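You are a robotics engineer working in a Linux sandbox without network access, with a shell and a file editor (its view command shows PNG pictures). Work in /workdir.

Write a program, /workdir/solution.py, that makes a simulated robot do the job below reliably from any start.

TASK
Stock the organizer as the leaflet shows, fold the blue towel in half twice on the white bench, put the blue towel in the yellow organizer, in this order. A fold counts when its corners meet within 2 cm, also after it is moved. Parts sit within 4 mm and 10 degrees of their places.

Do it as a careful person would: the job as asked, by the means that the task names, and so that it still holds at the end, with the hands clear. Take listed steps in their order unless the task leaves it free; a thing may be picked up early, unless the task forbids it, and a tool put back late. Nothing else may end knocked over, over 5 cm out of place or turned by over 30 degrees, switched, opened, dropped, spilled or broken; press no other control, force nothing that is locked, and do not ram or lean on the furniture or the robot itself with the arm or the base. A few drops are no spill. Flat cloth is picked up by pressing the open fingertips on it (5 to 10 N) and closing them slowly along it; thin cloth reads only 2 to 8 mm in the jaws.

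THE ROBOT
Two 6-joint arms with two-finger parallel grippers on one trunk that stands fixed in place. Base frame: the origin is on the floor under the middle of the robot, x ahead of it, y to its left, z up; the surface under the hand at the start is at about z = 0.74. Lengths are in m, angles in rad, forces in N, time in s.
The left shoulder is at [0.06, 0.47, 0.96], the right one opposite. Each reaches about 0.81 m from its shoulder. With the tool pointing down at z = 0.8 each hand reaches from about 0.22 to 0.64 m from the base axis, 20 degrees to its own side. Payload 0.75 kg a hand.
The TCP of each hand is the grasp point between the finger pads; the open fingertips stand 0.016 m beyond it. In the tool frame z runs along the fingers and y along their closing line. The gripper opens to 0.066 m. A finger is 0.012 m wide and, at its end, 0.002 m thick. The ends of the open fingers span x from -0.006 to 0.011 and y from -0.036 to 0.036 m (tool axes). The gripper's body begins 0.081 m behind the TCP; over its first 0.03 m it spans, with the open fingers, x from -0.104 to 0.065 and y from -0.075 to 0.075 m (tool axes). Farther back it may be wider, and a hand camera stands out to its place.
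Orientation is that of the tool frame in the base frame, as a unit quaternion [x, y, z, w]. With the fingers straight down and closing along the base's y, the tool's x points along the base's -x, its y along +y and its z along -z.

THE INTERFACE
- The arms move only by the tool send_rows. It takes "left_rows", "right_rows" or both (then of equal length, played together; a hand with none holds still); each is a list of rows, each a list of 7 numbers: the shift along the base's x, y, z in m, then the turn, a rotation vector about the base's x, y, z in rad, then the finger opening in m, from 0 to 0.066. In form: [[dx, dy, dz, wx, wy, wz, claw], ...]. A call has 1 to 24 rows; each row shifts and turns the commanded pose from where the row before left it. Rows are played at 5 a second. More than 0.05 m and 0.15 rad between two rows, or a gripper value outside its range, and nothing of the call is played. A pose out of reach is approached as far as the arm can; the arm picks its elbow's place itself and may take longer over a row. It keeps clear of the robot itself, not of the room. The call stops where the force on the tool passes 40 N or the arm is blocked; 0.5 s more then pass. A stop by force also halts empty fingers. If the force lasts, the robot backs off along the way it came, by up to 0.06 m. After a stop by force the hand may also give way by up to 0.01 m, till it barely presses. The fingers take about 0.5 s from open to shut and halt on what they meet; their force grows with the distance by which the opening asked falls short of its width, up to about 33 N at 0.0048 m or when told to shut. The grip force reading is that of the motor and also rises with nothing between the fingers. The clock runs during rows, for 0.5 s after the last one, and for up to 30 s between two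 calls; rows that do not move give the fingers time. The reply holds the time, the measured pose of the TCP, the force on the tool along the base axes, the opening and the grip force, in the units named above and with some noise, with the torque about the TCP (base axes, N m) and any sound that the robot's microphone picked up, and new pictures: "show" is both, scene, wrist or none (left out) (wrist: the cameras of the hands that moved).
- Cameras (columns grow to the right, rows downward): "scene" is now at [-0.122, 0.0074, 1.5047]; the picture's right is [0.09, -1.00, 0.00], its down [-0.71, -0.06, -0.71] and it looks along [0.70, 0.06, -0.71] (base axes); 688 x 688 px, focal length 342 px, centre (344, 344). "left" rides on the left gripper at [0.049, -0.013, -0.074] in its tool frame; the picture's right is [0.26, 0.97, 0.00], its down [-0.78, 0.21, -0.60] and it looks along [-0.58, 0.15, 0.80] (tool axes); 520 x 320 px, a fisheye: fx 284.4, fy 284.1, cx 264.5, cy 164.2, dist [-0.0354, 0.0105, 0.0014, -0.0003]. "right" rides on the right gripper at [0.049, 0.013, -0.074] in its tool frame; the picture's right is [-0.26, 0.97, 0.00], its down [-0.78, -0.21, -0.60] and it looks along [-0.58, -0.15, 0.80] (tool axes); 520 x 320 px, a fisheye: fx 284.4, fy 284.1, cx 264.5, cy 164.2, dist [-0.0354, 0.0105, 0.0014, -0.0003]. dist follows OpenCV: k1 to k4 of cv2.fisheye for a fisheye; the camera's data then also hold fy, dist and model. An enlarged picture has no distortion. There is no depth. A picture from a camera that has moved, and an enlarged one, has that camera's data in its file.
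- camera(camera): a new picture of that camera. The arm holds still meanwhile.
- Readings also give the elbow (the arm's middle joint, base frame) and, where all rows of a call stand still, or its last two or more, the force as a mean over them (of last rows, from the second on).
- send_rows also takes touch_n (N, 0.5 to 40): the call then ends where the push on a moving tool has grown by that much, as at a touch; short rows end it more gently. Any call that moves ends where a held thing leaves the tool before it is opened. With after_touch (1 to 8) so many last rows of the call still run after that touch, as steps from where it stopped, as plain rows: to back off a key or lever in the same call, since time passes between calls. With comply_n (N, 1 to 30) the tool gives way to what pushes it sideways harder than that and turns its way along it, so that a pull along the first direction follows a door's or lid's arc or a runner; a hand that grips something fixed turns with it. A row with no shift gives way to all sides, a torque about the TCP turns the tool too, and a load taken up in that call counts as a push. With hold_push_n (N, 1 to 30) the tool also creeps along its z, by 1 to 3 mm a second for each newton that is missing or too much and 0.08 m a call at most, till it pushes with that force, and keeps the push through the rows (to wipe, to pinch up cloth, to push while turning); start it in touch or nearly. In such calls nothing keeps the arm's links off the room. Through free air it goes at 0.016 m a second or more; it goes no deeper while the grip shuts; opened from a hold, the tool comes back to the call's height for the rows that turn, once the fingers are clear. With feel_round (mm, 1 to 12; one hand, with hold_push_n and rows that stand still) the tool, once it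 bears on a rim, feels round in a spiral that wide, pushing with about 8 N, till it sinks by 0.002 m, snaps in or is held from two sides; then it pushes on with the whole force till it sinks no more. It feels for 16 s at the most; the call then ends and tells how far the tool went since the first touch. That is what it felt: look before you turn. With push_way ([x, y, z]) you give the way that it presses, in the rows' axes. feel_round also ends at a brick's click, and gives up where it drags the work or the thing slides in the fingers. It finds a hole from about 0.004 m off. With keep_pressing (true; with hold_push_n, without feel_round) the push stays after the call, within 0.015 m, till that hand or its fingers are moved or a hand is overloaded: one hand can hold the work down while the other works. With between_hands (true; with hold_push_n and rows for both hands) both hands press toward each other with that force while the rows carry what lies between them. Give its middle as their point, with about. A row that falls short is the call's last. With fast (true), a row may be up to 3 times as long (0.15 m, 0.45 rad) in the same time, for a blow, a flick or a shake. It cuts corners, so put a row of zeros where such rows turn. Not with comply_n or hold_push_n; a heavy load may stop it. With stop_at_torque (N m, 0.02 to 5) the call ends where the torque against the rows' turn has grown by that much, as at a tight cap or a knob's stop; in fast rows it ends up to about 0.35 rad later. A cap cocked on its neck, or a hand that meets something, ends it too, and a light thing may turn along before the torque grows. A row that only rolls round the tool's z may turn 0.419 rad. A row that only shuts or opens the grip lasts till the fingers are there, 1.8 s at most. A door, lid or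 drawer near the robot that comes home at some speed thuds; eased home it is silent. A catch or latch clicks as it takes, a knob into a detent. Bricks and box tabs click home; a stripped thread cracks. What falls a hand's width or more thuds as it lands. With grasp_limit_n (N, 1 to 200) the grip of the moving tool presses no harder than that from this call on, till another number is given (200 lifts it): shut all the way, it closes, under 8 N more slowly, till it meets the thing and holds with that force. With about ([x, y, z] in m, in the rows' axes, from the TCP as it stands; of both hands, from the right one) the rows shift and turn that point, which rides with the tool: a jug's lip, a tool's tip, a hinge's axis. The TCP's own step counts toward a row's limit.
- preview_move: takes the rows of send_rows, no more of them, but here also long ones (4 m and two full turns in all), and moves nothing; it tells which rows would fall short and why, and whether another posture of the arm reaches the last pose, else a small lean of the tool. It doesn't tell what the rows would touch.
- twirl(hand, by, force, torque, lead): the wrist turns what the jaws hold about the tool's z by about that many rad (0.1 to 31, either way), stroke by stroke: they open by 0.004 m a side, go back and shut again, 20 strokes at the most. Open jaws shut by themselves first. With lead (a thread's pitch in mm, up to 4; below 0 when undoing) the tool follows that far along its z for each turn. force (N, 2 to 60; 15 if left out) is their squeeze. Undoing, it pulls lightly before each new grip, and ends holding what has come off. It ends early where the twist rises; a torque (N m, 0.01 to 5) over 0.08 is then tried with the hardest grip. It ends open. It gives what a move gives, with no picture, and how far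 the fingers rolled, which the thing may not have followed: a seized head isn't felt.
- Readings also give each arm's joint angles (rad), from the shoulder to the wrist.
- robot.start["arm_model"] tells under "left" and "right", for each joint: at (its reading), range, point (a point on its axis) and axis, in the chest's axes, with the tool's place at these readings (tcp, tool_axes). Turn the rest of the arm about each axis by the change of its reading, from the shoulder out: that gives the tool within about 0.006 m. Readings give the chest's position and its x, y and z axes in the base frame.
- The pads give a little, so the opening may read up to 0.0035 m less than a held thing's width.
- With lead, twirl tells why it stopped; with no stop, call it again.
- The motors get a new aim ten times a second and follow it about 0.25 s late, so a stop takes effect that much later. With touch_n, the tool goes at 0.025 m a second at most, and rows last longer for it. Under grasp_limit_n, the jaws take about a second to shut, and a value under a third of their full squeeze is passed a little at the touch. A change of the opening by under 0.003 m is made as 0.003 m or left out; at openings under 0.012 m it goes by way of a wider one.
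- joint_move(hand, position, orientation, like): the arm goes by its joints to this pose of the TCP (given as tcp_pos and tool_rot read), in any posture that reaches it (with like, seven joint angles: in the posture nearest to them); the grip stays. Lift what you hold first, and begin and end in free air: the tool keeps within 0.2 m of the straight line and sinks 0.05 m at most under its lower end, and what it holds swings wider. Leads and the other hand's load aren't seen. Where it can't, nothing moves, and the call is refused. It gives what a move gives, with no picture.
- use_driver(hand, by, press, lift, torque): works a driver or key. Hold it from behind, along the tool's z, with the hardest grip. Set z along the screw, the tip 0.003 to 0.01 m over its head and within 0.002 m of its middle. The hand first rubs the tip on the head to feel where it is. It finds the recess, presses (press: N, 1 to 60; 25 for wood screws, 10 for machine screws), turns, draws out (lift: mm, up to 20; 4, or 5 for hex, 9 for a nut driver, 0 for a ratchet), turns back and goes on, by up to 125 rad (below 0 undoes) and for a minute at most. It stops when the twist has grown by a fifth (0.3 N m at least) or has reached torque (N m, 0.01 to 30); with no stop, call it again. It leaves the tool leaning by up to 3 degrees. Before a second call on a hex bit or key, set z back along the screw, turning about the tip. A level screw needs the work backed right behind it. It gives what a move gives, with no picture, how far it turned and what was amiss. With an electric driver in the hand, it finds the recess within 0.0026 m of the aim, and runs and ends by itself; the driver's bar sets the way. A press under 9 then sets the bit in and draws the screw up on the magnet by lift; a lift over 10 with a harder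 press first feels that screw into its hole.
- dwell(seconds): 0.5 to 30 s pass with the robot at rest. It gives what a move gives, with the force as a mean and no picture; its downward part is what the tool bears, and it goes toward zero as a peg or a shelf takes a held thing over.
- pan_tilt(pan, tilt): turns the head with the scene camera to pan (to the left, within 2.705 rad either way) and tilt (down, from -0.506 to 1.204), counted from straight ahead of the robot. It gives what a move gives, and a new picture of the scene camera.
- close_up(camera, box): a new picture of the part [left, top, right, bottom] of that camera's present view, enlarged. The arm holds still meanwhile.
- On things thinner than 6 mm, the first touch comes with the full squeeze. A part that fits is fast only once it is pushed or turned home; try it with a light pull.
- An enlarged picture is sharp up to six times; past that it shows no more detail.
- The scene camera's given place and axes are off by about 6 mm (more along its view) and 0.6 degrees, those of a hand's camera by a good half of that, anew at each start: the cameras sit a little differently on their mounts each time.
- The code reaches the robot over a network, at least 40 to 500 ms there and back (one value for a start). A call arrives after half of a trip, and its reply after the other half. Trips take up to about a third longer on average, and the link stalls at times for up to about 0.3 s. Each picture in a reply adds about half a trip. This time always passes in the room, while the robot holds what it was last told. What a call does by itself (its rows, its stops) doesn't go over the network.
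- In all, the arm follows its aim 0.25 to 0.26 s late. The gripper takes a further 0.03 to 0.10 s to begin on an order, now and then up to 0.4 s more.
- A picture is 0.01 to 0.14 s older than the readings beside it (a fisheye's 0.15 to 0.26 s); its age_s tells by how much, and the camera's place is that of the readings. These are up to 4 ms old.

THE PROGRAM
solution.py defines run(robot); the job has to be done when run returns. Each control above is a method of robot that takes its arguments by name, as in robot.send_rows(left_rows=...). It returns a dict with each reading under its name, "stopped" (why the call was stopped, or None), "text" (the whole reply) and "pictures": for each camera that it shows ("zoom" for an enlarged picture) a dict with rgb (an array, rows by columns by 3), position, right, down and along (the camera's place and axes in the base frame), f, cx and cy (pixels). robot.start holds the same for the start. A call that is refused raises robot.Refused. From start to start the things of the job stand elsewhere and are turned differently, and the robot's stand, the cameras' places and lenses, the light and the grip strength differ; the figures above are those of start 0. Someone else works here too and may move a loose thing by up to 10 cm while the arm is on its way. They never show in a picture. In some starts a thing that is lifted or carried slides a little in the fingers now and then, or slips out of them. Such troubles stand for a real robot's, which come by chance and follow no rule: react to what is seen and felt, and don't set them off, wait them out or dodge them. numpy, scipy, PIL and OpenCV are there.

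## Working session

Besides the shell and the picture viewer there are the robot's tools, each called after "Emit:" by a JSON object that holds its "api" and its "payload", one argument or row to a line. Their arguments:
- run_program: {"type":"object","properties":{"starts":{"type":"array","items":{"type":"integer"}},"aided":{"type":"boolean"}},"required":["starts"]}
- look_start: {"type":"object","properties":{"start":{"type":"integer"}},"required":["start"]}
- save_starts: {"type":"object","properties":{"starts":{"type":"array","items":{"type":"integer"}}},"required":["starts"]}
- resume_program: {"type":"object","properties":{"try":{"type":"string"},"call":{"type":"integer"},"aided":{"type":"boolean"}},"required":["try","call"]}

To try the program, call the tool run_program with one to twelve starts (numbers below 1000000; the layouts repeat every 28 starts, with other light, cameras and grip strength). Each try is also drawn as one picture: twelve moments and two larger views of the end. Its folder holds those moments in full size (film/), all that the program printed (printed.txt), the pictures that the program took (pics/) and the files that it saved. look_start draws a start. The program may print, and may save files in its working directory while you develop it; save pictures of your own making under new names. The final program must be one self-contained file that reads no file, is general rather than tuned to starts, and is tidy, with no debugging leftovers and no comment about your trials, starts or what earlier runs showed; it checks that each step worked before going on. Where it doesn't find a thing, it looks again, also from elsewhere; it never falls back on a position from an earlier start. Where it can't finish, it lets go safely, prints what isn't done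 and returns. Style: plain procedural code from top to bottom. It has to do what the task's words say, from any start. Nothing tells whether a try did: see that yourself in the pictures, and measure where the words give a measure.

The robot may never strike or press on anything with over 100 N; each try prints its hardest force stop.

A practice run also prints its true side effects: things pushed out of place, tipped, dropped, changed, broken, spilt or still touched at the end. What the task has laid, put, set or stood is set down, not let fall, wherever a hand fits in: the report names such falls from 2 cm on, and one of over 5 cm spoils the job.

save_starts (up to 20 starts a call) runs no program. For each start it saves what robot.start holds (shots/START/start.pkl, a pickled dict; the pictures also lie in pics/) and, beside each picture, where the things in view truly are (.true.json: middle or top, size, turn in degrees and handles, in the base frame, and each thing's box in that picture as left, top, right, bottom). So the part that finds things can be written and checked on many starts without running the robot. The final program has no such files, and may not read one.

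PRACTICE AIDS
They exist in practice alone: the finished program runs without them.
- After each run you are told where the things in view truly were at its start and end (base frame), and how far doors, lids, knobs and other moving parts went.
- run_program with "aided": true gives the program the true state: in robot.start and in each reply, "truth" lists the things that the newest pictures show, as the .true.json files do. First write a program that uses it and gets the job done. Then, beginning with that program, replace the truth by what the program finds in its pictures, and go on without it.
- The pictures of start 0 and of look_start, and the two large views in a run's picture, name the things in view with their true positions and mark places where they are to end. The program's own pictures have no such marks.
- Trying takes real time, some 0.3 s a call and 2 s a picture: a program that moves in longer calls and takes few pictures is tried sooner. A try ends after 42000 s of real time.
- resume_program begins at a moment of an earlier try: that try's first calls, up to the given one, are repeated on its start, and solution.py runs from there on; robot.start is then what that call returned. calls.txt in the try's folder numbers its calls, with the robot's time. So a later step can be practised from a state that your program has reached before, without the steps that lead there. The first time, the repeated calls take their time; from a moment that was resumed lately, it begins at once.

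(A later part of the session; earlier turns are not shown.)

```bash
cd /workdir; mkdir -p dev view; cat > dev/sheet0.py <<'E'
import pickle,json,numpy as np,cv2
for g in range(0,28,6):
    ims=[]
    for s in range(g,g+6):
        if s>=28: ims.append(np.zeros_like(ims[0])); continue
        st=pickle.load(open(f'shots/{s}/start.pkl','rb'))
        im=st['pictures']['scene']['rgb'][:,:,::-1].copy()
        im=cv2.resize(im[150:520,60:640],None,fx=1.3,fy=1.3,interpolation=cv2.INTER_CUBIC)
        cv2.putText(im,str(s),(10,30),0,1,(0,0,255),2)
        ims.append(im)
    cv2.imwrite(f'view/sheet{g}.png',np.vstack([np.hstack(ims[i:i+2]) for i in (0,2,4)]))
for s in range(28):
    t=json.load(open(f'shots/{s}/pics/000_scene.true.json'))['things']
    print('---',s)
    n={}
    for x in t:
        if 'nipple' in x['name']:
            n.setdefault(x['name'],[]).append((x['centre'][0],x['centre'][1],x['size'][0],x['size'][2],x['tilt']))
        else: print('  ',{k:v for k,v in x.items() if k not in('box','corners')})
    for k in n: print('  ',k,n[k])
E
python3 dev/sheet0.py
```

```text
--- 0
   {'name': 'yellow organizer', 'centre': [0.462, 0.026, 0.755], 'size': [0.256, 0.33, 0.03], 'yaw': -81.0, 'tilt': 0, 'foot_top_z': [0.74, 0.77]}
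   {'name': 'blue towel', 'centre': [0.475, 0.37, 0.755], 'top_z': 0.798, 'own_corners': [[0.439, 0.372, 0.741], [0.402, 0.289, 0.764], [0.508, 0.244, 0.741], [0.585, 0.468, 0.741]], 'lies_open': 0.36}
   {'name': 'white bench', 'top': [0.595, 0.215, 0.74], 'size': [1.28, 0.68], 'yaw': -90.0}
   {'name': 'yellow organizer', 'top': [0.516, 0.034, 0.744], 'size': [0.246, 0.212], 'yaw': -81.0}
   brass pipe nipple [(0.318, -0.196, 0.021, 0.038, 0), (0.632, -0.241, 0.021, 0.051, 0), (0.553, -0.187, 0.021, 0.064, 0), (0.576, -0.286, 0.021, 0.076, 0), (0.661, -0.173, 0.021, 0.089, 0), (0.438, -0.279, 0.021, 0.102, 0)]
   black pipe nipple [(0.552, -0.35, 0.026, 0.038, 0), (0.343, -0.355, 0.026, 0.051, 0), (0.451, -0.177, 0.026, 0.064, 0), (0.296, -0.277, 0.026, 0.076, 0), (0.35, -0.257, 0.026, 0.089, 0), (0.504, -0.215, 0.026, 0.102, 0)]
--- 1
   {'name': 'yellow organizer', 'centre': [0.446, -0.05, 0.755], 'size': [0.256, 0.33, 0.03], 'yaw': -85.0, 'tilt': 0, 'foot_top_z': [0.74, 0.77]}
   {'name': 'blue towel', 'centre': [0.504, 0.28, 0.757], 'top_z': 0.805, 'own_corners': [[0.467, 0.289, 0.741], [0.41, 0.219, 0.771], [0.48, 0.223, 0.769], [0.613, 0.371, 0.741]], 'lies_open': 0.29}
   {'name': 'white bench', 'top': [0.595, 0.115, 0.74], 'size': [1.28, 0.68], 'yaw': -90.0}
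   {'name': 'yellow organizer', 'top': [0.501, -0.045, 0.744], 'size': [0.246, 0.212], 'yaw': -85.0}
   brass pipe nipple [(0.336, -0.472, 0.021, 0.038, 0), (0.516, -0.472, 0.021, 0.051, 0), (0.331, -0.346, 0.021, 0.064, 0), (0.554, -0.382, 0.021, 0.076, 0), (0.467, -0.331, 0.021, 0.089, 0), (0.523, -0.337, 0.021, 0.102, 0)]
   black pipe nipple [(0.323, -0.417, 0.026, 0.038, 0), (0.461, -0.405, 0.026, 0.051, 0), (0.614, -0.409, 0.026, 0.064, 0), (0.602, -0.286, 0.026, 0.076, 0), (0.404, -0.255, 0.026, 0.089, 0), (0.399, -0.379, 0.026, 0.102, 0)]
--- 2
   {'name': 'yellow organizer', 'centre': [0.496, -0.048, 0.755], 'size': [0.256, 0.33, 0.03], 'yaw': -92.0, 'tilt': 0, 'foot_top_z': [0.74, 0.77]}
   {'name': 'blue towel', 'centre': [0.528, 0.185, 0.757], 'top_z': 0.807, 'own_corners': [[0.49, 0.174, 0.741], [0.49, 0.097, 0.776], [0.531, 0.08, 0.779], [0.66, 0.287, 0.741]], 'lies_open': 0.37}
   {'name': 'white bench', 'top': [0.595, 0.015, 0.74], 'size': [1.28, 0.68], 'yaw': -90.0}
   {'name': 'yellow organizer', 'top': [0.551, -0.05, 0.744], 'size': [0.246, 0.212], 'yaw': -92.0}
   brass pipe nipple [(0.428, -0.571, 0.021, 0.038, 0), (0.574, -0.489, 0.021, 0.051, 0), (0.501, -0.33, 0.021, 0.064, 0), (0.412, -0.303, 0.021, 0.076, 0), (0.498, -0.497, 0.021, 0.089, 0), (0.469, -0.414, 0.021, 0.102, 0)]
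   black pipe nipple [(0.575, -0.31, 0.026, 0.038, 0), (0.295, -0.163, 0.026, 0.051, 0), (0.402, -0.382, 0.026, 0.064, 0), (0.494, -0.55, 0.026, 0.076, 0), (0.408, -0.444, 0.026, 0.089, 0), (0.682, -0.489, 0.026, 0.102, 0)]
--- 3
   {'name': 'yellow organizer', 'centre': [0.454, 0.026, 0.755], 'size': [0.256, 0.33, 0.03], 'yaw': -97.0, 'tilt': 0, 'foot_top_z': [0.74, 0.77]}
   {'name': 'blue towel', 'centre': [0.442, 0.368, 0.759], 'top_z': 0.802, 'own_corners': [[0.412, 0.346, 0.741], [0.407, 0.279, 0.771], [0.415, 0.29, 0.766], [0.477, 0.482, 0.741]], 'lies_open': 0.27}
   {'name': 'white bench', 'top': [0.595, 0.115, 0.74], 'size': [1.28, 0.68], 'yaw': -90.0}
   {'name': 'yellow organizer', 'top': [0.508, 0.019, 0.744], 'size': [0.246, 0.212], 'yaw': -97.0}
   brass pipe nipple [(0.612, -0.342, 0.021, 0.038, 0), (0.526, -0.206, 0.021, 0.051, 0), (0.437, -0.463, 0.021, 0.064, 0), (0.469, -0.266, 0.021, 0.076, 0), (0.562, -0.349, 0.021, 0.089, 0), (0.322, -0.283, 0.021, 0.102, 0)]
   black pipe nipple [(0.282, -0.424, 0.026, 0.038, 0), (0.622, -0.466, 0.026, 0.051, 0), (0.497, -0.489, 0.026, 0.064, 0), (0.578, -0.289, 0.026, 0.076, 0), (0.479, -0.374, 0.026, 0.089, 0), (0.708, -0.415, 0.026, 0.102, 0)]
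--- 4
   {'name': 'yellow organizer', 'centre': [0.461, -0.116, 0.755], 'size': [0.256, 0.33, 0.03], 'yaw': -77.0, 'tilt': 0, 'foot_top_z': [0.74, 0.77]}
   {'name': 'blue towel', 'centre': [0.546, 0.248, 0.757], 'top_z': 0.791, 'own_corners': [[0.511, 0.255, 0.741], [0.455, 0.204, 0.759], [0.48, 0.204, 0.758], [0.665, 0.303, 0.741]], 'lies_open': 0.3}
   {'name': 'white bench', 'top': [0.595, 0.015, 0.74], 'size': [1.28, 0.68], 'yaw': -90.0}
   {'name': 'yellow organizer', 'top': [0.515, -0.103, 0.744], 'size': [0.246, 0.212], 'yaw': -77.0}
   brass pipe nipple [(0.355, -0.426, 0.021, 0.038, 0), (0.473, -0.485, 0.021, 0.051, 0), (0.483, -0.543, 0.021, 0.064, 0), (0.467, -0.326, 0.021, 0.076, 0), (0.417, -0.4, 0.021, 0.089, 0), (0.46, -0.404, 0.021, 0.102, 0)]
   black pipe nipple [(0.606, -0.369, 0.026, 0.038, 0), (0.307, -0.377, 0.026, 0.051, 0), (0.297, -0.431, 0.026, 0.064, 0), (0.533, -0.572, 0.026, 0.076, 0), (0.301, -0.547, 0.026, 0.089, 0), (0.285, -0.485, 0.026, 0.102, 0)]
--- 5
   {'name': 'yellow organizer', 'centre': [0.485, 0.12, 0.755], 'size': [0.256, 0.33, 0.03], 'yaw': -87.0, 'tilt': 0, 'foot_top_z': [0.74, 0.77]}
   {'name': 'blue towel', 'centre': [0.5, 0.449, 0.759], 'top_z': 0.801, 'own_corners': [[0.463, 0.455, 0.741], [0.405, 0.389, 0.772], [0.457, 0.411, 0.767], [0.614, 0.537, 0.741]], 'lies_open': 0.29}
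   {'name': 'white bench', 'top': [0.595, 0.215, 0.74], 'size': [1.28, 0.68], 'yaw': -90.0}
   {'name': 'yellow organizer', 'top': [0.54, 0.123, 0.744], 'size': [0.246, 0.212], 'yaw': -87.0}
   brass pipe nipple [(0.593, -0.073, 0.021, 0.038, 0), (0.359, -0.244, 0.021, 0.051, 0), (0.37, -0.148, 0.021, 0.064, 0), (0.32, -0.045, 0.021, 0.076, 0), (0.415, -0.241, 0.021, 0.089, 0), (0.539, -0.17, 0.021, 0.102, 0)]
   black pipe nipple [(0.427, -0.128, 0.026, 0.038, 0), (0.339, -0.385, 0.026, 0.051, 0), (0.516, -0.239, 0.026, 0.064, 0), (0.311, -0.286, 0.026, 0.076, 0), (0.385, -0.325, 0.026, 0.089, 0), (0.324, -0.094, 0.026, 0.102, 0)]
--- 6
   {'name': 'yellow organizer', 'centre': [0.545, 0.011, 0.755], 'size': [0.256, 0.33, 0.03], 'yaw': 4.0, 'tilt': 0, 'foot_top_z': [0.74, 0.77]}
   {'name': 'blue towel', 'centre': [0.6, 0.361, 0.758], 'top_z': 0.804, 'own_corners': [[0.577, 0.347, 0.741], [0.552, 0.28, 0.76], [0.653, 0.236, 0.741], [0.686, 0.464, 0.741]], 'lies_open': 0.31}
   {'name': 'white bench', 'top': [0.695, 0.115, 0.74], 'size': [1.28, 0.68], 'yaw': -90.0}
   {'name': 'yellow organizer', 'top': [0.541, 0.066, 0.744], 'size': [0.246, 0.212], 'yaw': 4.0}
   brass pipe nipple [(0.48, -0.306, 0.021, 0.038, 0), (0.571, -0.476, 0.021, 0.051, 0), (0.42, -0.244, 0.021, 0.064, 0), (0.664, -0.391, 0.021, 0.076, 0), (0.544, -0.302, 0.021, 0.089, 0), (0.573, -0.247, 0.021, 0.102, 0)]
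   black pipe nipple [(0.694, -0.209, 0.026, 0.038, 0), (0.39, -0.454, 0.026, 0.051, 0), (0.612, -0.393, 0.026, 0.064, 0), (0.657, -0.459, 0.026, 0.076, 0), (0.497, -0.37, 0.026, 0.089, 0), (0.487, -0.462, 0.026, 0.102, 0)]
--- 7
   {'name': 'yellow organizer', 'centre': [0.514, 0.013, 0.755], 'size': [0.256, 0.33, 0.03], 'yaw': -59.0, 'tilt': 0, 'foot_top_z': [0.74, 0.77]}
   {'name': 'blue towel', 'centre': [0.542, 0.415, 0.759], 'top_z': 0.801, 'own_corners': [[0.508, 0.411, 0.741], [0.472, 0.345, 0.779], [0.486, 0.354, 0.769], [0.66, 0.499, 0.741]], 'lies_open': 0.28}
   {'name': 'white bench', 'top': [0.645, 0.165, 0.74], 'size': [1.28, 0.68], 'yaw': -90.0}
   {'name': 'yellow organizer', 'top': [0.561, 0.041, 0.744], 'size': [0.246, 0.212], 'yaw': -59.0}
   brass pipe nipple [(0.39, -0.431, 0.021, 0.038, 0), (0.627, -0.418, 0.021, 0.051, 0), (0.658, -0.353, 0.021, 0.064, 0), (0.317, -0.402, 0.021, 0.076, 0), (0.546, -0.348, 0.021, 0.089, 0), (0.603, -0.295, 0.021, 0.102, 0)]
   black pipe nipple [(0.33, -0.281, 0.026, 0.038, 0), (0.455, -0.307, 0.026, 0.051, 0), (0.506, -0.253, 0.026, 0.064, 0), (0.413, -0.247, 0.026, 0.076, 0), (0.685, -0.255, 0.026, 0.089, 0), (0.376, -0.366, 0.026, 0.102, 0)]
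--- 8
   {'name': 'yellow organizer', 'centre': [0.463, 0.069, 0.755], 'size': [0.256, 0.33, 0.03], 'yaw': -90.0, 'tilt': 0, 'foot_top_z': [0.74, 0.77]}
   {'name': 'blue towel', 'centre': [0.55, 0.379, 0.755], 'top_z': 0.803, 'own_corners': [[0.518, 0.353, 0.741], [0.513, 0.286, 0.771], [0.61, 0.261, 0.741], [0.599, 0.508, 0.741]], 'lies_open': 0.34}
   {'name': 'white bench', 'top': [0.595, 0.215, 0.74], 'size': [1.28, 0.68], 'yaw': -90.0}
   {'name': 'yellow organizer', 'top': [0.518, 0.069, 0.744], 'size': [0.246, 0.212], 'yaw': -90.0}
   brass pipe nipple [(0.351, -0.344, 0.021, 0.038, 0), (0.392, -0.268, 0.021, 0.051, 0), (0.575, -0.324, 0.021, 0.064, 0), (0.585, -0.185, 0.021, 0.076, 0), (0.66, -0.266, 0.021, 0.089, 0), (0.402, -0.135, 0.021, 0.102, 0)]
   black pipe nipple [(0.542, -0.383, 0.026, 0.038, 0), (0.44, -0.207, 0.026, 0.051, 0), (0.319, -0.215, 0.026, 0.064, 0), (0.31, -0.29, 0.026, 0.076, 0), (0.387, -0.215, 0.026, 0.089, 0), (0.578, -0.233, 0.026, 0.102, 0)]
--- 9
   {'name': 'yellow organizer', 'centre': [0.57, 0.001, 0.755], 'size': [0.256, 0.33, 0.03], 'yaw': -18.0, 'tilt': 0, 'foot_top_z': [0.74, 0.77]}
   {'name': 'blue towel', 'centre': [0.629, 0.343, 0.758], 'top_z': 0.808, 'own_corners': [[0.595, 0.339, 0.741], [0.569, 0.258, 0.757], [0.699, 0.232, 0.741], [0.683, 0.446, 0.741]], 'lies_open': 0.3}
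   {'name': 'white bench', 'top': [0.695, 0.115, 0.74], 'size': [1.28, 0.68], 'yaw': -90.0}
   {'name': 'yellow organizer', 'top': [0.588, 0.053, 0.744], 'size': [0.246, 0.212], 'yaw': -18.0}
   brass pipe nipple [(0.788, -0.383, 0.021, 0.038, 0), (0.569, -0.362, 0.021, 0.051, 0), (0.57, -0.409, 0.021, 0.064, 0), (0.44, -0.252, 0.021, 0.076, 0), (0.658, -0.392, 0.021, 0.089, 0), (0.497, -0.302, 0.021, 0.102, 0)]
   black pipe nipple [(0.505, -0.496, 0.026, 0.038, 0), (0.493, -0.236, 0.026, 0.051, 0), (0.426, -0.348, 0.026, 0.064, 0), (0.725, -0.25, 0.026, 0.076, 0), (0.658, -0.45, 0.026, 0.089, 0), (0.617, -0.306, 0.026, 0.102, 0)]
--- 10
   {'name': 'yellow organizer', 'centre': [0.44, -0.026, 0.755], 'size': [0.256, 0.33, 0.03], 'yaw': -84.0, 'tilt': 0, 'foot_top_z': [0.74, 0.77]}
   {'name': 'blue towel', 'centre': [0.474, 0.38, 0.754], 'top_z': 0.796, 'own_corners': [[0.445, 0.372, 0.741], [0.426, 0.294, 0.767], [0.51, 0.254, 0.741], [0.56, 0.515, 0.741]], 'lies_open': 0.37}
   {'name': 'white bench', 'top': [0.595, 0.115, 0.74], 'size': [1.28, 0.68], 'yaw': -90.0}
   {'name': 'yellow organizer', 'top': [0.494, -0.021, 0.744], 'size': [0.246, 0.212], 'yaw': -84.0}
   brass pipe nipple [(0.44, -0.482, 0.021, 0.038, 0), (0.569, -0.312, 0.021, 0.051, 0), (0.574, -0.237, 0.021, 0.064, 0), (0.536, -0.443, 0.021, 0.076, 0), (0.496, -0.305, 0.021, 0.089, 0), (0.441, -0.213, 0.021, 0.102, 0)]
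   black pipe nipple [(0.293, -0.477, 0.026, 0.038, 0), (0.595, -0.425, 0.026, 0.051, 0), (0.392, -0.412, 0.026, 0.064, 0), (0.354, -0.329, 0.026, 0.076, 0), (0.409, -0.351, 0.026, 0.089, 0), (0.344, -0.262, 0.026, 0.102, 0)]
--- 11
   {'name': 'yellow organizer', 'centre': [0.529, -0.024, 0.755], 'size': [0.256, 0.33, 0.03], 'yaw': -97.0, 'tilt': 0, 'foot_top_z': [0.74, 0.77]}
   {'name': 'blue towel', 'centre': [0.582, 0.362, 0.758], 'top_z': 0.794, 'own_corners': [[0.538, 0.357, 0.741], [0.504, 0.295, 0.76], [0.518, 0.305, 0.762], [0.681, 0.437, 0.741]], 'lies_open': 0.28}
   {'name': 'white bench', 'top': [0.645, 0.165, 0.74], 'size': [1.28, 0.68], 'yaw': -90.0}
   {'name': 'yellow organizer', 'top': [0.584, -0.031, 0.744], 'size': [0.246, 0.212], 'yaw': -97.0}
   brass pipe nipple [(0.59, -0.448, 0.021, 0.038, 0), (0.344, -0.416, 0.021, 0.051, 0), (0.327, -0.223, 0.021, 0.064, 0), (0.49, -0.37, 0.021, 0.076, 0), (0.499, -0.225, 0.021, 0.089, 0), (0.434, -0.226, 0.021, 0.102, 0)]
   black pipe nipple [(0.369, -0.309, 0.026, 0.038, 0), (0.61, -0.264, 0.026, 0.051, 0), (0.598, -0.327, 0.026, 0.064, 0), (0.531, -0.28, 0.026, 0.076, 0), (0.708, -0.269, 0.026, 0.089, 0), (0.419, -0.365, 0.026, 0.102, 0)]
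--- 12
   {'name': 'yellow organizer', 'centre': [0.459, -0.084, 0.755], 'size': [0.256, 0.33, 0.03], 'yaw': -95.0, 'tilt': 0, 'foot_top_z': [0.74, 0.77]}
   {'name': 'blue towel', 'centre': [0.5, 0.29, 0.758], 'top_z': 0.801, 'own_corners': [[0.466, 0.292, 0.741], [0.405, 0.236, 0.757], [0.446, 0.253, 0.756], [0.604, 0.379, 0.741]], 'lies_open': 0.27}
   {'name': 'white bench', 'top': [0.595, 0.115, 0.74], 'size': [1.28, 0.68], 'yaw': -90.0}
   {'name': 'yellow organizer', 'top': [0.514, -0.09, 0.744], 'size': [0.246, 0.212], 'yaw': -95.0}
   brass pipe nipple [(0.671, -0.399, 0.021, 0.038, 0), (0.304, -0.294, 0.021, 0.051, 0), (0.319, -0.397, 0.021, 0.064, 0), (0.302, -0.356, 0.021, 0.076, 0), (0.416, -0.379, 0.021, 0.089, 0), (0.492, -0.333, 0.021, 0.102, 0)]
   black pipe nipple [(0.582, -0.305, 0.026, 0.038, 0), (0.573, -0.368, 0.026, 0.051, 0), (0.511, -0.403, 0.026, 0.064, 0), (0.356, -0.338, 0.026, 0.076, 0), (0.365, -0.274, 0.026, 0.089, 0), (0.657, -0.3, 0.026, 0.102, 0)]
--- 13
   {'name': 'yellow organizer', 'centre': [0.549, 0.05, 0.755], 'size': [0.256, 0.33, 0.03], 'yaw': -84.0, 'tilt': 0, 'foot_top_z': [0.74, 0.77]}
   {'name': 'blue towel', 'centre': [0.618, 0.348, 0.758], 'top_z': 0.809, 'own_corners': [[0.585, 0.332, 0.741], [0.546, 0.269, 0.761], [0.642, 0.233, 0.741], [0.716, 0.42, 0.741]], 'lies_open': 0.31}
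   {'name': 'white bench', 'top': [0.695, 0.115, 0.74], 'size': [1.28, 0.68], 'yaw': -90.0}
   {'name': 'yellow organizer', 'top': [0.604, 0.056, 0.744], 'size': [0.246, 0.212], 'yaw': -84.0}
   brass pipe nipple [(0.365, -0.392, 0.021, 0.038, 0), (0.513, -0.13, 0.021, 0.051, 0), (0.49, -0.4, 0.021, 0.064, 0), (0.671, -0.443, 0.021, 0.076, 0), (0.747, -0.384, 0.021, 0.089, 0), (0.493, -0.27, 0.021, 0.102, 0)]
   black pipe nipple [(0.406, -0.346, 0.026, 0.038, 0), (0.545, -0.246, 0.026, 0.051, 0), (0.44, -0.393, 0.026, 0.064, 0), (0.525, -0.454, 0.026, 0.076, 0), (0.716, -0.496, 0.026, 0.089, 0), (0.569, -0.393, 0.026, 0.102, 0)]
--- 14
   {'name': 'yellow organizer', 'centre': [0.481, 0.057, 0.755], 'size': [0.256, 0.33, 0.03], 'yaw': -81.0, 'tilt': 0, 'foot_top_z': [0.74, 0.77]}
   {'name': 'blue towel', 'centre': [0.457, 0.354, 0.755], 'top_z': 0.798, 'own_corners': [[0.425, 0.33, 0.741], [0.415, 0.256, 0.762], [0.438, 0.289, 0.751], [0.549, 0.476, 0.741]], 'lies_open': 0.32}
   {'name': 'white bench', 'top': [0.595, 0.115, 0.74], 'size': [1.28, 0.68], 'yaw': -90.0}
   {'name': 'yellow organizer', 'top': [0.535, 0.065, 0.744], 'size': [0.246, 0.212], 'yaw': -81.0}
   brass pipe nipple [(0.318, -0.249, 0.021, 0.038, 0), (0.301, -0.39, 0.021, 0.051, 0), (0.294, -0.321, 0.021, 0.064, 0), (0.584, -0.285, 0.021, 0.076, 0), (0.443, -0.391, 0.021, 0.089, 0), (0.448, -0.27, 0.021, 0.102, 0)]
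   black pipe nipple [(0.642, -0.237, 0.026, 0.038, 0), (0.472, -0.494, 0.026, 0.051, 0), (0.311, -0.143, 0.026, 0.064, 0), (0.479, -0.339, 0.026, 0.076, 0), (0.643, -0.291, 0.026, 0.089, 0), (0.324, -0.452, 0.026, 0.102, 0)]
--- 15
   {'name': 'yellow organizer', 'centre': [0.47, -0.014, 0.755], 'size': [0.256, 0.33, 0.03], 'yaw': -75.0, 'tilt': 0, 'foot_top_z': [0.74, 0.77]}
   {'name': 'blue towel', 'centre': [0.494, 0.263, 0.758], 'top_z': 0.808, 'own_corners': [[0.47, 0.256, 0.741], [0.446, 0.191, 0.76], [0.535, 0.14, 0.741], [0.565, 0.403, 0.741]], 'lies_open': 0.34}
   {'name': 'white bench', 'top': [0.595, 0.115, 0.74], 'size': [1.28, 0.68], 'yaw': -90.0}
   {'name': 'yellow organizer', 'top': [0.523, 0.0, 0.744], 'size': [0.246, 0.212], 'yaw': -75.0}
   brass pipe nipple [(0.551, -0.303, 0.021, 0.038, 0), (0.296, -0.345, 0.021, 0.051, 0), (0.457, -0.378, 0.021, 0.064, 0), (0.376, -0.32, 0.021, 0.076, 0), (0.66, -0.29, 0.021, 0.089, 0), (0.487, -0.333, 0.021, 0.102, 0)]
   black pipe nipple [(0.443, -0.446, 0.026, 0.038, 0), (0.578, -0.24, 0.026, 0.051, 0), (0.651, -0.384, 0.026, 0.064, 0), (0.5, -0.488, 0.026, 0.076, 0), (0.388, -0.419, 0.026, 0.089, 0), (0.446, -0.235, 0.026, 0.102, 0)]
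--- 16
   {'name': 'yellow organizer', 'centre': [0.472, -0.039, 0.755], 'size': [0.256, 0.33, 0.03], 'yaw': -99.0, 'tilt': 0, 'foot_top_z': [0.74, 0.77]}
   {'name': 'blue towel', 'centre': [0.504, 0.294, 0.758], 'top_z': 0.805, 'own_corners': [[0.478, 0.269, 0.741], [0.473, 0.203, 0.769], [0.556, 0.189, 0.779], [0.536, 0.41, 0.741]], 'lies_open': 0.29}
   {'name': 'white bench', 'top': [0.595, 0.115, 0.74], 'size': [1.28, 0.68], 'yaw': -90.0}
   {'name': 'yellow organizer', 'top': [0.527, -0.047, 0.744], 'size': [0.246, 0.212], 'yaw': -99.0}
   brass pipe nipple [(0.404, -0.455, 0.021, 0.038, 0), (0.362, -0.373, 0.021, 0.051, 0), (0.59, -0.23, 0.021, 0.064, 0), (0.308, -0.487, 0.021, 0.076, 0), (0.642, -0.365, 0.021, 0.089, 0), (0.465, -0.274, 0.021, 0.102, 0)]
   black pipe nipple [(0.556, -0.338, 0.026, 0.038, 0), (0.725, -0.43, 0.026, 0.051, 0), (0.464, -0.343, 0.026, 0.064, 0), (0.572, -0.293, 0.026, 0.076, 0), (0.387, -0.249, 0.026, 0.089, 0), (0.615, -0.485, 0.026, 0.102, 0)]
--- 17
   {'name': 'yellow organizer', 'centre': [0.489, -0.046, 0.755], 'size': [0.256, 0.33, 0.03], 'yaw': -97.0, 'tilt': 0, 'foot_top_z': [0.74, 0.77]}
   {'name': 'blue towel', 'centre': [0.519, 0.361, 0.757], 'top_z': 0.798, 'own_corners': [[0.494, 0.334, 0.741], [0.506, 0.254, 0.756], [0.572, 0.262, 0.759], [0.547, 0.476, 0.741]], 'lies_open': 0.31}
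   {'name': 'white bench', 'top': [0.595, 0.115, 0.74], 'size': [1.28, 0.68], 'yaw': -90.0}
   {'name': 'yellow organizer', 'top': [0.543, -0.053, 0.744], 'size': [0.246, 0.212], 'yaw': -97.0}
   brass pipe nipple [(0.51, -0.404, 0.021, 0.038, 0), (0.565, -0.492, 0.021, 0.051, 0), (0.443, -0.396, 0.021, 0.064, 0), (0.304, -0.488, 0.021, 0.076, 0), (0.566, -0.361, 0.021, 0.089, 0), (0.592, -0.294, 0.021, 0.102, 0)]
   black pipe nipple [(0.386, -0.429, 0.026, 0.038, 0), (0.319, -0.353, 0.026, 0.051, 0), (0.586, -0.235, 0.026, 0.064, 0), (0.363, -0.292, 0.026, 0.076, 0), (0.604, -0.44, 0.026, 0.089, 0), (0.623, -0.375, 0.026, 0.102, 0)]
--- 18
   {'name': 'yellow organizer', 'centre': [0.473, -0.006, 0.755], 'size': [0.256, 0.33, 0.03], 'yaw': -77.0, 'tilt': 0, 'foot_top_z': [0.74, 0.77]}
   {'name': 'blue towel', 'centre': [0.487, 0.256, 0.759], 'top_z': 0.805, 'own_corners': [[0.459, 0.253, 0.741], [0.426, 0.177, 0.766], [0.44, 0.199, 0.778], [0.569, 0.379, 0.741]], 'lies_open': 0.27}
   {'name': 'white bench', 'top': [0.595, 0.115, 0.74], 'size': [1.28, 0.68], 'yaw': -90.0}
   {'name': 'yellow organizer', 'top': [0.526, 0.006, 0.744], 'size': [0.246, 0.212], 'yaw': -77.0}
   brass pipe nipple [(0.425, -0.471, 0.021, 0.038, 0), (0.305, -0.456, 0.021, 0.051, 0), (0.327, -0.288, 0.021, 0.064, 0), (0.551, -0.246, 0.021, 0.076, 0), (0.59, -0.306, 0.021, 0.089, 0), (0.398, -0.295, 0.021, 0.102, 0)]
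   black pipe nipple [(0.475, -0.267, 0.026, 0.038, 0), (0.347, -0.334, 0.026, 0.051, 0), (0.344, -0.236, 0.026, 0.064, 0), (0.541, -0.339, 0.026, 0.076, 0), (0.356, -0.396, 0.026, 0.089, 0), (0.694, -0.411, 0.026, 0.102, 0)]
--- 19
   {'name': 'yellow organizer', 'centre': [0.466, -0.025, 0.755], 'size': [0.256, 0.33, 0.03], 'yaw': -69.0, 'tilt': 0, 'foot_top_z': [0.74, 0.77]}
   {'name': 'blue towel', 'centre': [0.461, 0.38, 0.754], 'top_z': 0.8, 'own_corners': [[0.424, 0.381, 0.741], [0.399, 0.301, 0.763], [0.479, 0.252, 0.741], [0.554, 0.499, 0.741]], 'lies_open': 0.36}
   {'name': 'white bench', 'top': [0.595, 0.115, 0.74], 'size': [1.28, 0.68], 'yaw': -90.0}
   {'name': 'yellow organizer', 'top': [0.518, -0.005, 0.744], 'size': [0.246, 0.212], 'yaw': -69.0}
   brass pipe nipple [(0.405, -0.323, 0.021, 0.038, 0), (0.639, -0.422, 0.021, 0.051, 0), (0.544, -0.369, 0.021, 0.064, 0), (0.592, -0.33, 0.021, 0.076, 0), (0.65, -0.275, 0.021, 0.089, 0), (0.559, -0.272, 0.021, 0.102, 0)]
   black pipe nipple [(0.481, -0.321, 0.026, 0.038, 0), (0.314, -0.308, 0.026, 0.051, 0), (0.475, -0.259, 0.026, 0.064, 0), (0.423, -0.443, 0.026, 0.076, 0), (0.283, -0.362, 0.026, 0.089, 0), (0.458, -0.395, 0.026, 0.102, 0)]
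--- 20
   {'name': 'yellow organizer', 'centre': [0.528, -0.062, 0.755], 'size': [0.256, 0.33, 0.03], 'yaw': -108.0, 'tilt': 0, 'foot_top_z': [0.74, 0.77]}
   {'name': 'blue towel', 'centre': [0.533, 0.317, 0.758], 'top_z': 0.801, 'own_corners': [[0.507, 0.297, 0.741], [0.494, 0.219, 0.761], [0.514, 0.234, 0.759], [0.599, 0.449, 0.741]], 'lies_open': 0.29}
   {'name': 'white bench', 'top': [0.645, 0.065, 0.74], 'size': [1.28, 0.68], 'yaw': -90.0}
   {'name': 'yellow organizer', 'top': [0.58, -0.079, 0.744], 'size': [0.246, 0.212], 'yaw': -108.0}
   brass pipe nipple [(0.7, -0.284, 0.021, 0.038, 0), (0.623, -0.521, 0.021, 0.051, 0), (0.366, -0.451, 0.021, 0.064, 0), (0.64, -0.463, 0.021, 0.076, 0), (0.44, -0.47, 0.021, 0.089, 0), (0.4, -0.306, 0.021, 0.102, 0)]
   black pipe nipple [(0.578, -0.41, 0.026, 0.038, 0), (0.617, -0.296, 0.026, 0.051, 0), (0.423, -0.402, 0.026, 0.064, 0), (0.478, -0.412, 0.026, 0.076, 0), (0.705, -0.344, 0.026, 0.089, 0), (0.474, -0.338, 0.026, 0.102, 0)]
--- 21
   {'name': 'yellow organizer', 'centre': [0.551, 0.069, 0.755], 'size': [0.256, 0.33, 0.03], 'yaw': -87.0, 'tilt': 0, 'foot_top_z': [0.74, 0.77]}
   {'name': 'blue towel', 'centre': [0.541, 0.403, 0.767], 'top_z': 0.831, 'own_corners': [[0.524, 0.402, 0.741], [0.476, 0.335, 0.762], [0.484, 0.338, 0.763], [0.579, 0.498, 0.741]], 'lies_open': 0.19}
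   {'name': 'white bench', 'top': [0.695, 0.215, 0.74], 'size': [1.28, 0.68], 'yaw': -90.0}
   {'name': 'yellow organizer', 'top': [0.606, 0.073, 0.744], 'size': [0.246, 0.212], 'yaw': -87.0}
   brass pipe nipple [(0.459, -0.17, 0.021, 0.038, 0), (0.537, -0.349, 0.021, 0.051, 0), (0.504, -0.218, 0.021, 0.064, 0), (0.396, -0.277, 0.021, 0.076, 0), (0.624, -0.3, 0.021, 0.089, 0), (0.6, -0.208, 0.021, 0.102, 0)]
   black pipe nipple [(0.713, -0.266, 0.026, 0.038, 0), (0.656, -0.213, 0.026, 0.051, 0), (0.634, -0.15, 0.026, 0.064, 0), (0.603, -0.356, 0.026, 0.076, 0), (0.496, -0.281, 0.026, 0.089, 0), (0.436, -0.335, 0.026, 0.102, 0)]
--- 22
   {'name': 'yellow organizer', 'centre': [0.457, -0.026, 0.755], 'size': [0.256, 0.33, 0.03], 'yaw': -95.0, 'tilt': 0, 'foot_top_z': [0.74, 0.77]}
   {'name': 'blue towel', 'centre': [0.5, 0.263, 0.756], 'top_z': 0.803, 'own_corners': [[0.46, 0.259, 0.741], [0.441, 0.189, 0.762], [0.537, 0.128, 0.741], [0.585, 0.398, 0.741]], 'lies_open': 0.38}
   {'name': 'white bench', 'top': [0.595, 0.115, 0.74], 'size': [1.28, 0.68], 'yaw': -90.0}
   {'name': 'yellow organizer', 'top': [0.511, -0.031, 0.744], 'size': [0.246, 0.212], 'yaw': -95.0}
   brass pipe nipple [(0.712, -0.309, 0.021, 0.038, 0), (0.316, -0.495, 0.021, 0.051, 0), (0.35, -0.444, 0.021, 0.064, 0), (0.456, -0.237, 0.021, 0.076, 0), (0.492, -0.283, 0.021, 0.089, 0), (0.574, -0.227, 0.021, 0.102, 0)]
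   black pipe nipple [(0.447, -0.407, 0.026, 0.038, 0), (0.505, -0.386, 0.026, 0.051, 0), (0.387, -0.237, 0.026, 0.064, 0), (0.296, -0.257, 0.026, 0.076, 0), (0.283, -0.201, 0.026, 0.089, 0), (0.322, -0.366, 0.026, 0.102, 0)]
--- 23
   {'name': 'yellow organizer', 'centre': [0.513, -0.088, 0.755], 'size': [0.256, 0.33, 0.03], 'yaw': -9.0, 'tilt': 0, 'foot_top_z': [0.74, 0.77]}
   {'name': 'blue towel', 'centre': [0.504, 0.175, 0.758], 'top_z': 0.802, 'own_corners': [[0.471, 0.185, 0.741], [0.41, 0.114, 0.774], [0.471, 0.126, 0.769], [0.606, 0.26, 0.741]], 'lies_open': 0.29}
   {'name': 'white bench', 'top': [0.595, 0.015, 0.74], 'size': [1.28, 0.68], 'yaw': -90.0}
   {'name': 'yellow organizer', 'top': [0.522, -0.033, 0.744], 'size': [0.246, 0.212], 'yaw': -9.0}
   brass pipe nipple [(0.446, -0.528, 0.021, 0.038, 0), (0.487, -0.492, 0.021, 0.051, 0), (0.614, -0.506, 0.021, 0.064, 0), (0.395, -0.448, 0.021, 0.076, 0), (0.507, -0.45, 0.021, 0.089, 0), (0.435, -0.374, 0.021, 0.102, 0)]
   black pipe nipple [(0.63, -0.369, 0.026, 0.038, 0), (0.539, -0.572, 0.026, 0.051, 0), (0.557, -0.481, 0.026, 0.064, 0), (0.474, -0.584, 0.026, 0.076, 0), (0.297, -0.368, 0.026, 0.089, 0), (0.375, -0.304, 0.026, 0.102, 0)]
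--- 24
   {'name': 'yellow organizer', 'centre': [0.429, -0.008, 0.755], 'size': [0.256, 0.33, 0.03], 'yaw': -86.0, 'tilt': 0, 'foot_top_z': [0.74, 0.77]}
   {'name': 'blue towel', 'centre': [0.409, 0.237, 0.755], 'top_z': 0.795, 'own_corners': [[0.368, 0.234, 0.741], [0.315, 0.178, 0.764], [0.418, 0.12, 0.742], [0.54, 0.298, 0.741]], 'lies_open': 0.35}
   {'name': 'white bench', 'top': [0.545, 0.065, 0.74], 'size': [1.28, 0.68], 'yaw': -90.0}
   {'name': 'yellow organizer', 'top': [0.484, -0.004, 0.744], 'size': [0.246, 0.212], 'yaw': -86.0}
   brass pipe nipple [(0.32, -0.368, 0.021, 0.038, 0), (0.329, -0.413, 0.021, 0.051, 0), (0.268, -0.325, 0.021, 0.064, 0), (0.41, -0.272, 0.021, 0.076, 0), (0.51, -0.363, 0.021, 0.089, 0), (0.334, -0.273, 0.021, 0.102, 0)]
   black pipe nipple [(0.356, -0.465, 0.026, 0.038, 0), (0.385, -0.405, 0.026, 0.051, 0), (0.411, -0.21, 0.026, 0.064, 0), (0.572, -0.377, 0.026, 0.076, 0), (0.294, -0.224, 0.026, 0.089, 0), (0.586, -0.214, 0.026, 0.102, 0)]
--- 25
   {'name': 'yellow organizer', 'centre': [0.53, -0.144, 0.755], 'size': [0.256, 0.33, 0.03], 'yaw': -101.0, 'tilt': 0, 'foot_top_z': [0.74, 0.77]}
   {'name': 'blue towel', 'centre': [0.576, 0.317, 0.756], 'top_z': 0.793, 'own_corners': [[0.542, 0.279, 0.741], [0.531, 0.22, 0.763], [0.619, 0.203, 0.741], [0.641, 0.454, 0.741]], 'lies_open': 0.34}
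   {'name': 'white bench', 'top': [0.645, 0.065, 0.74], 'size': [1.28, 0.68], 'yaw': -90.0}
   {'name': 'yellow organizer', 'top': [0.584, -0.154, 0.744], 'size': [0.246, 0.212], 'yaw': -101.0}
   brass pipe nipple [(0.334, -0.524, 0.021, 0.038, 0), (0.743, -0.369, 0.021, 0.051, 0), (0.417, -0.329, 0.021, 0.064, 0), (0.426, -0.448, 0.021, 0.076, 0), (0.587, -0.437, 0.021, 0.089, 0), (0.547, -0.381, 0.021, 0.102, 0)]
   black pipe nipple [(0.42, -0.533, 0.026, 0.038, 0), (0.7, -0.538, 0.026, 0.051, 0), (0.483, -0.501, 0.026, 0.064, 0), (0.363, -0.339, 0.026, 0.076, 0), (0.623, -0.494, 0.026, 0.089, 0), (0.651, -0.337, 0.026, 0.102, 0)]
--- 26
   {'name': 'yellow organizer', 'centre': [0.471, -0.039, 0.755], 'size': [0.256, 0.33, 0.03], 'yaw': -73.0, 'tilt': 0, 'foot_top_z': [0.74, 0.77]}
   {'name': 'blue towel', 'centre': [0.507, 0.278, 0.757], 'top_z': 0.802, 'own_corners': [[0.472, 0.277, 0.741], [0.467, 0.192, 0.77], [0.558, 0.194, 0.741], [0.605, 0.395, 0.741]], 'lies_open': 0.32}
   {'name': 'white bench', 'top': [0.595, 0.115, 0.74], 'size': [1.28, 0.68], 'yaw': -90.0}
   {'name': 'yellow organizer', 'top': [0.523, -0.022, 0.744], 'size': [0.246, 0.212], 'yaw': -73.0}
   brass pipe nipple [(0.607, -0.417, 0.021, 0.038, 0), (0.547, -0.349, 0.021, 0.051, 0), (0.544, -0.27, 0.021, 0.064, 0), (0.391, -0.406, 0.021, 0.076, 0), (0.553, -0.421, 0.021, 0.089, 0), (0.501, -0.288, 0.021, 0.102, 0)]
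   black pipe nipple [(0.361, -0.276, 0.026, 0.038, 0), (0.312, -0.326, 0.026, 0.051, 0), (0.38, -0.465, 0.026, 0.064, 0), (0.467, -0.408, 0.026, 0.076, 0), (0.368, -0.345, 0.026, 0.089, 0), (0.634, -0.367, 0.026, 0.102, 0)]
--- 27
   {'name': 'yellow organizer', 'centre': [0.462, -0.046, 0.755], 'size': [0.256, 0.33, 0.03], 'yaw': -78.0, 'tilt': 0, 'foot_top_z': [0.74, 0.77]}
   {'name': 'blue towel', 'centre': [0.497, 0.365, 0.755], 'top_z': 0.795, 'own_corners': [[0.461, 0.36, 0.741], [0.455, 0.277, 0.768], [0.545, 0.287, 0.741], [0.574, 0.512, 0.741]], 'lies_open': 0.37}
   {'name': 'white bench', 'top': [0.595, 0.115, 0.74], 'size': [1.28, 0.68], 'yaw': -90.0}
   {'name': 'yellow organizer', 'top': [0.516, -0.035, 0.744], 'size': [0.246, 0.212], 'yaw': -78.0}
   brass pipe nipple [(0.428, -0.299, 0.021, 0.038, 0), (0.52, -0.296, 0.021, 0.051, 0), (0.307, -0.396, 0.021, 0.064, 0), (0.295, -0.27, 0.021, 0.076, 0), (0.634, -0.301, 0.021, 0.089, 0), (0.328, -0.327, 0.021, 0.102, 0)]
   black pipe nipple [(0.512, -0.245, 0.026, 0.038, 0), (0.653, -0.475, 0.026, 0.051, 0), (0.439, -0.479, 0.026, 0.064, 0), (0.476, -0.358, 0.026, 0.076, 0), (0.579, -0.241, 0.026, 0.089, 0), (0.353, -0.252, 0.026, 0.102, 0)]
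```

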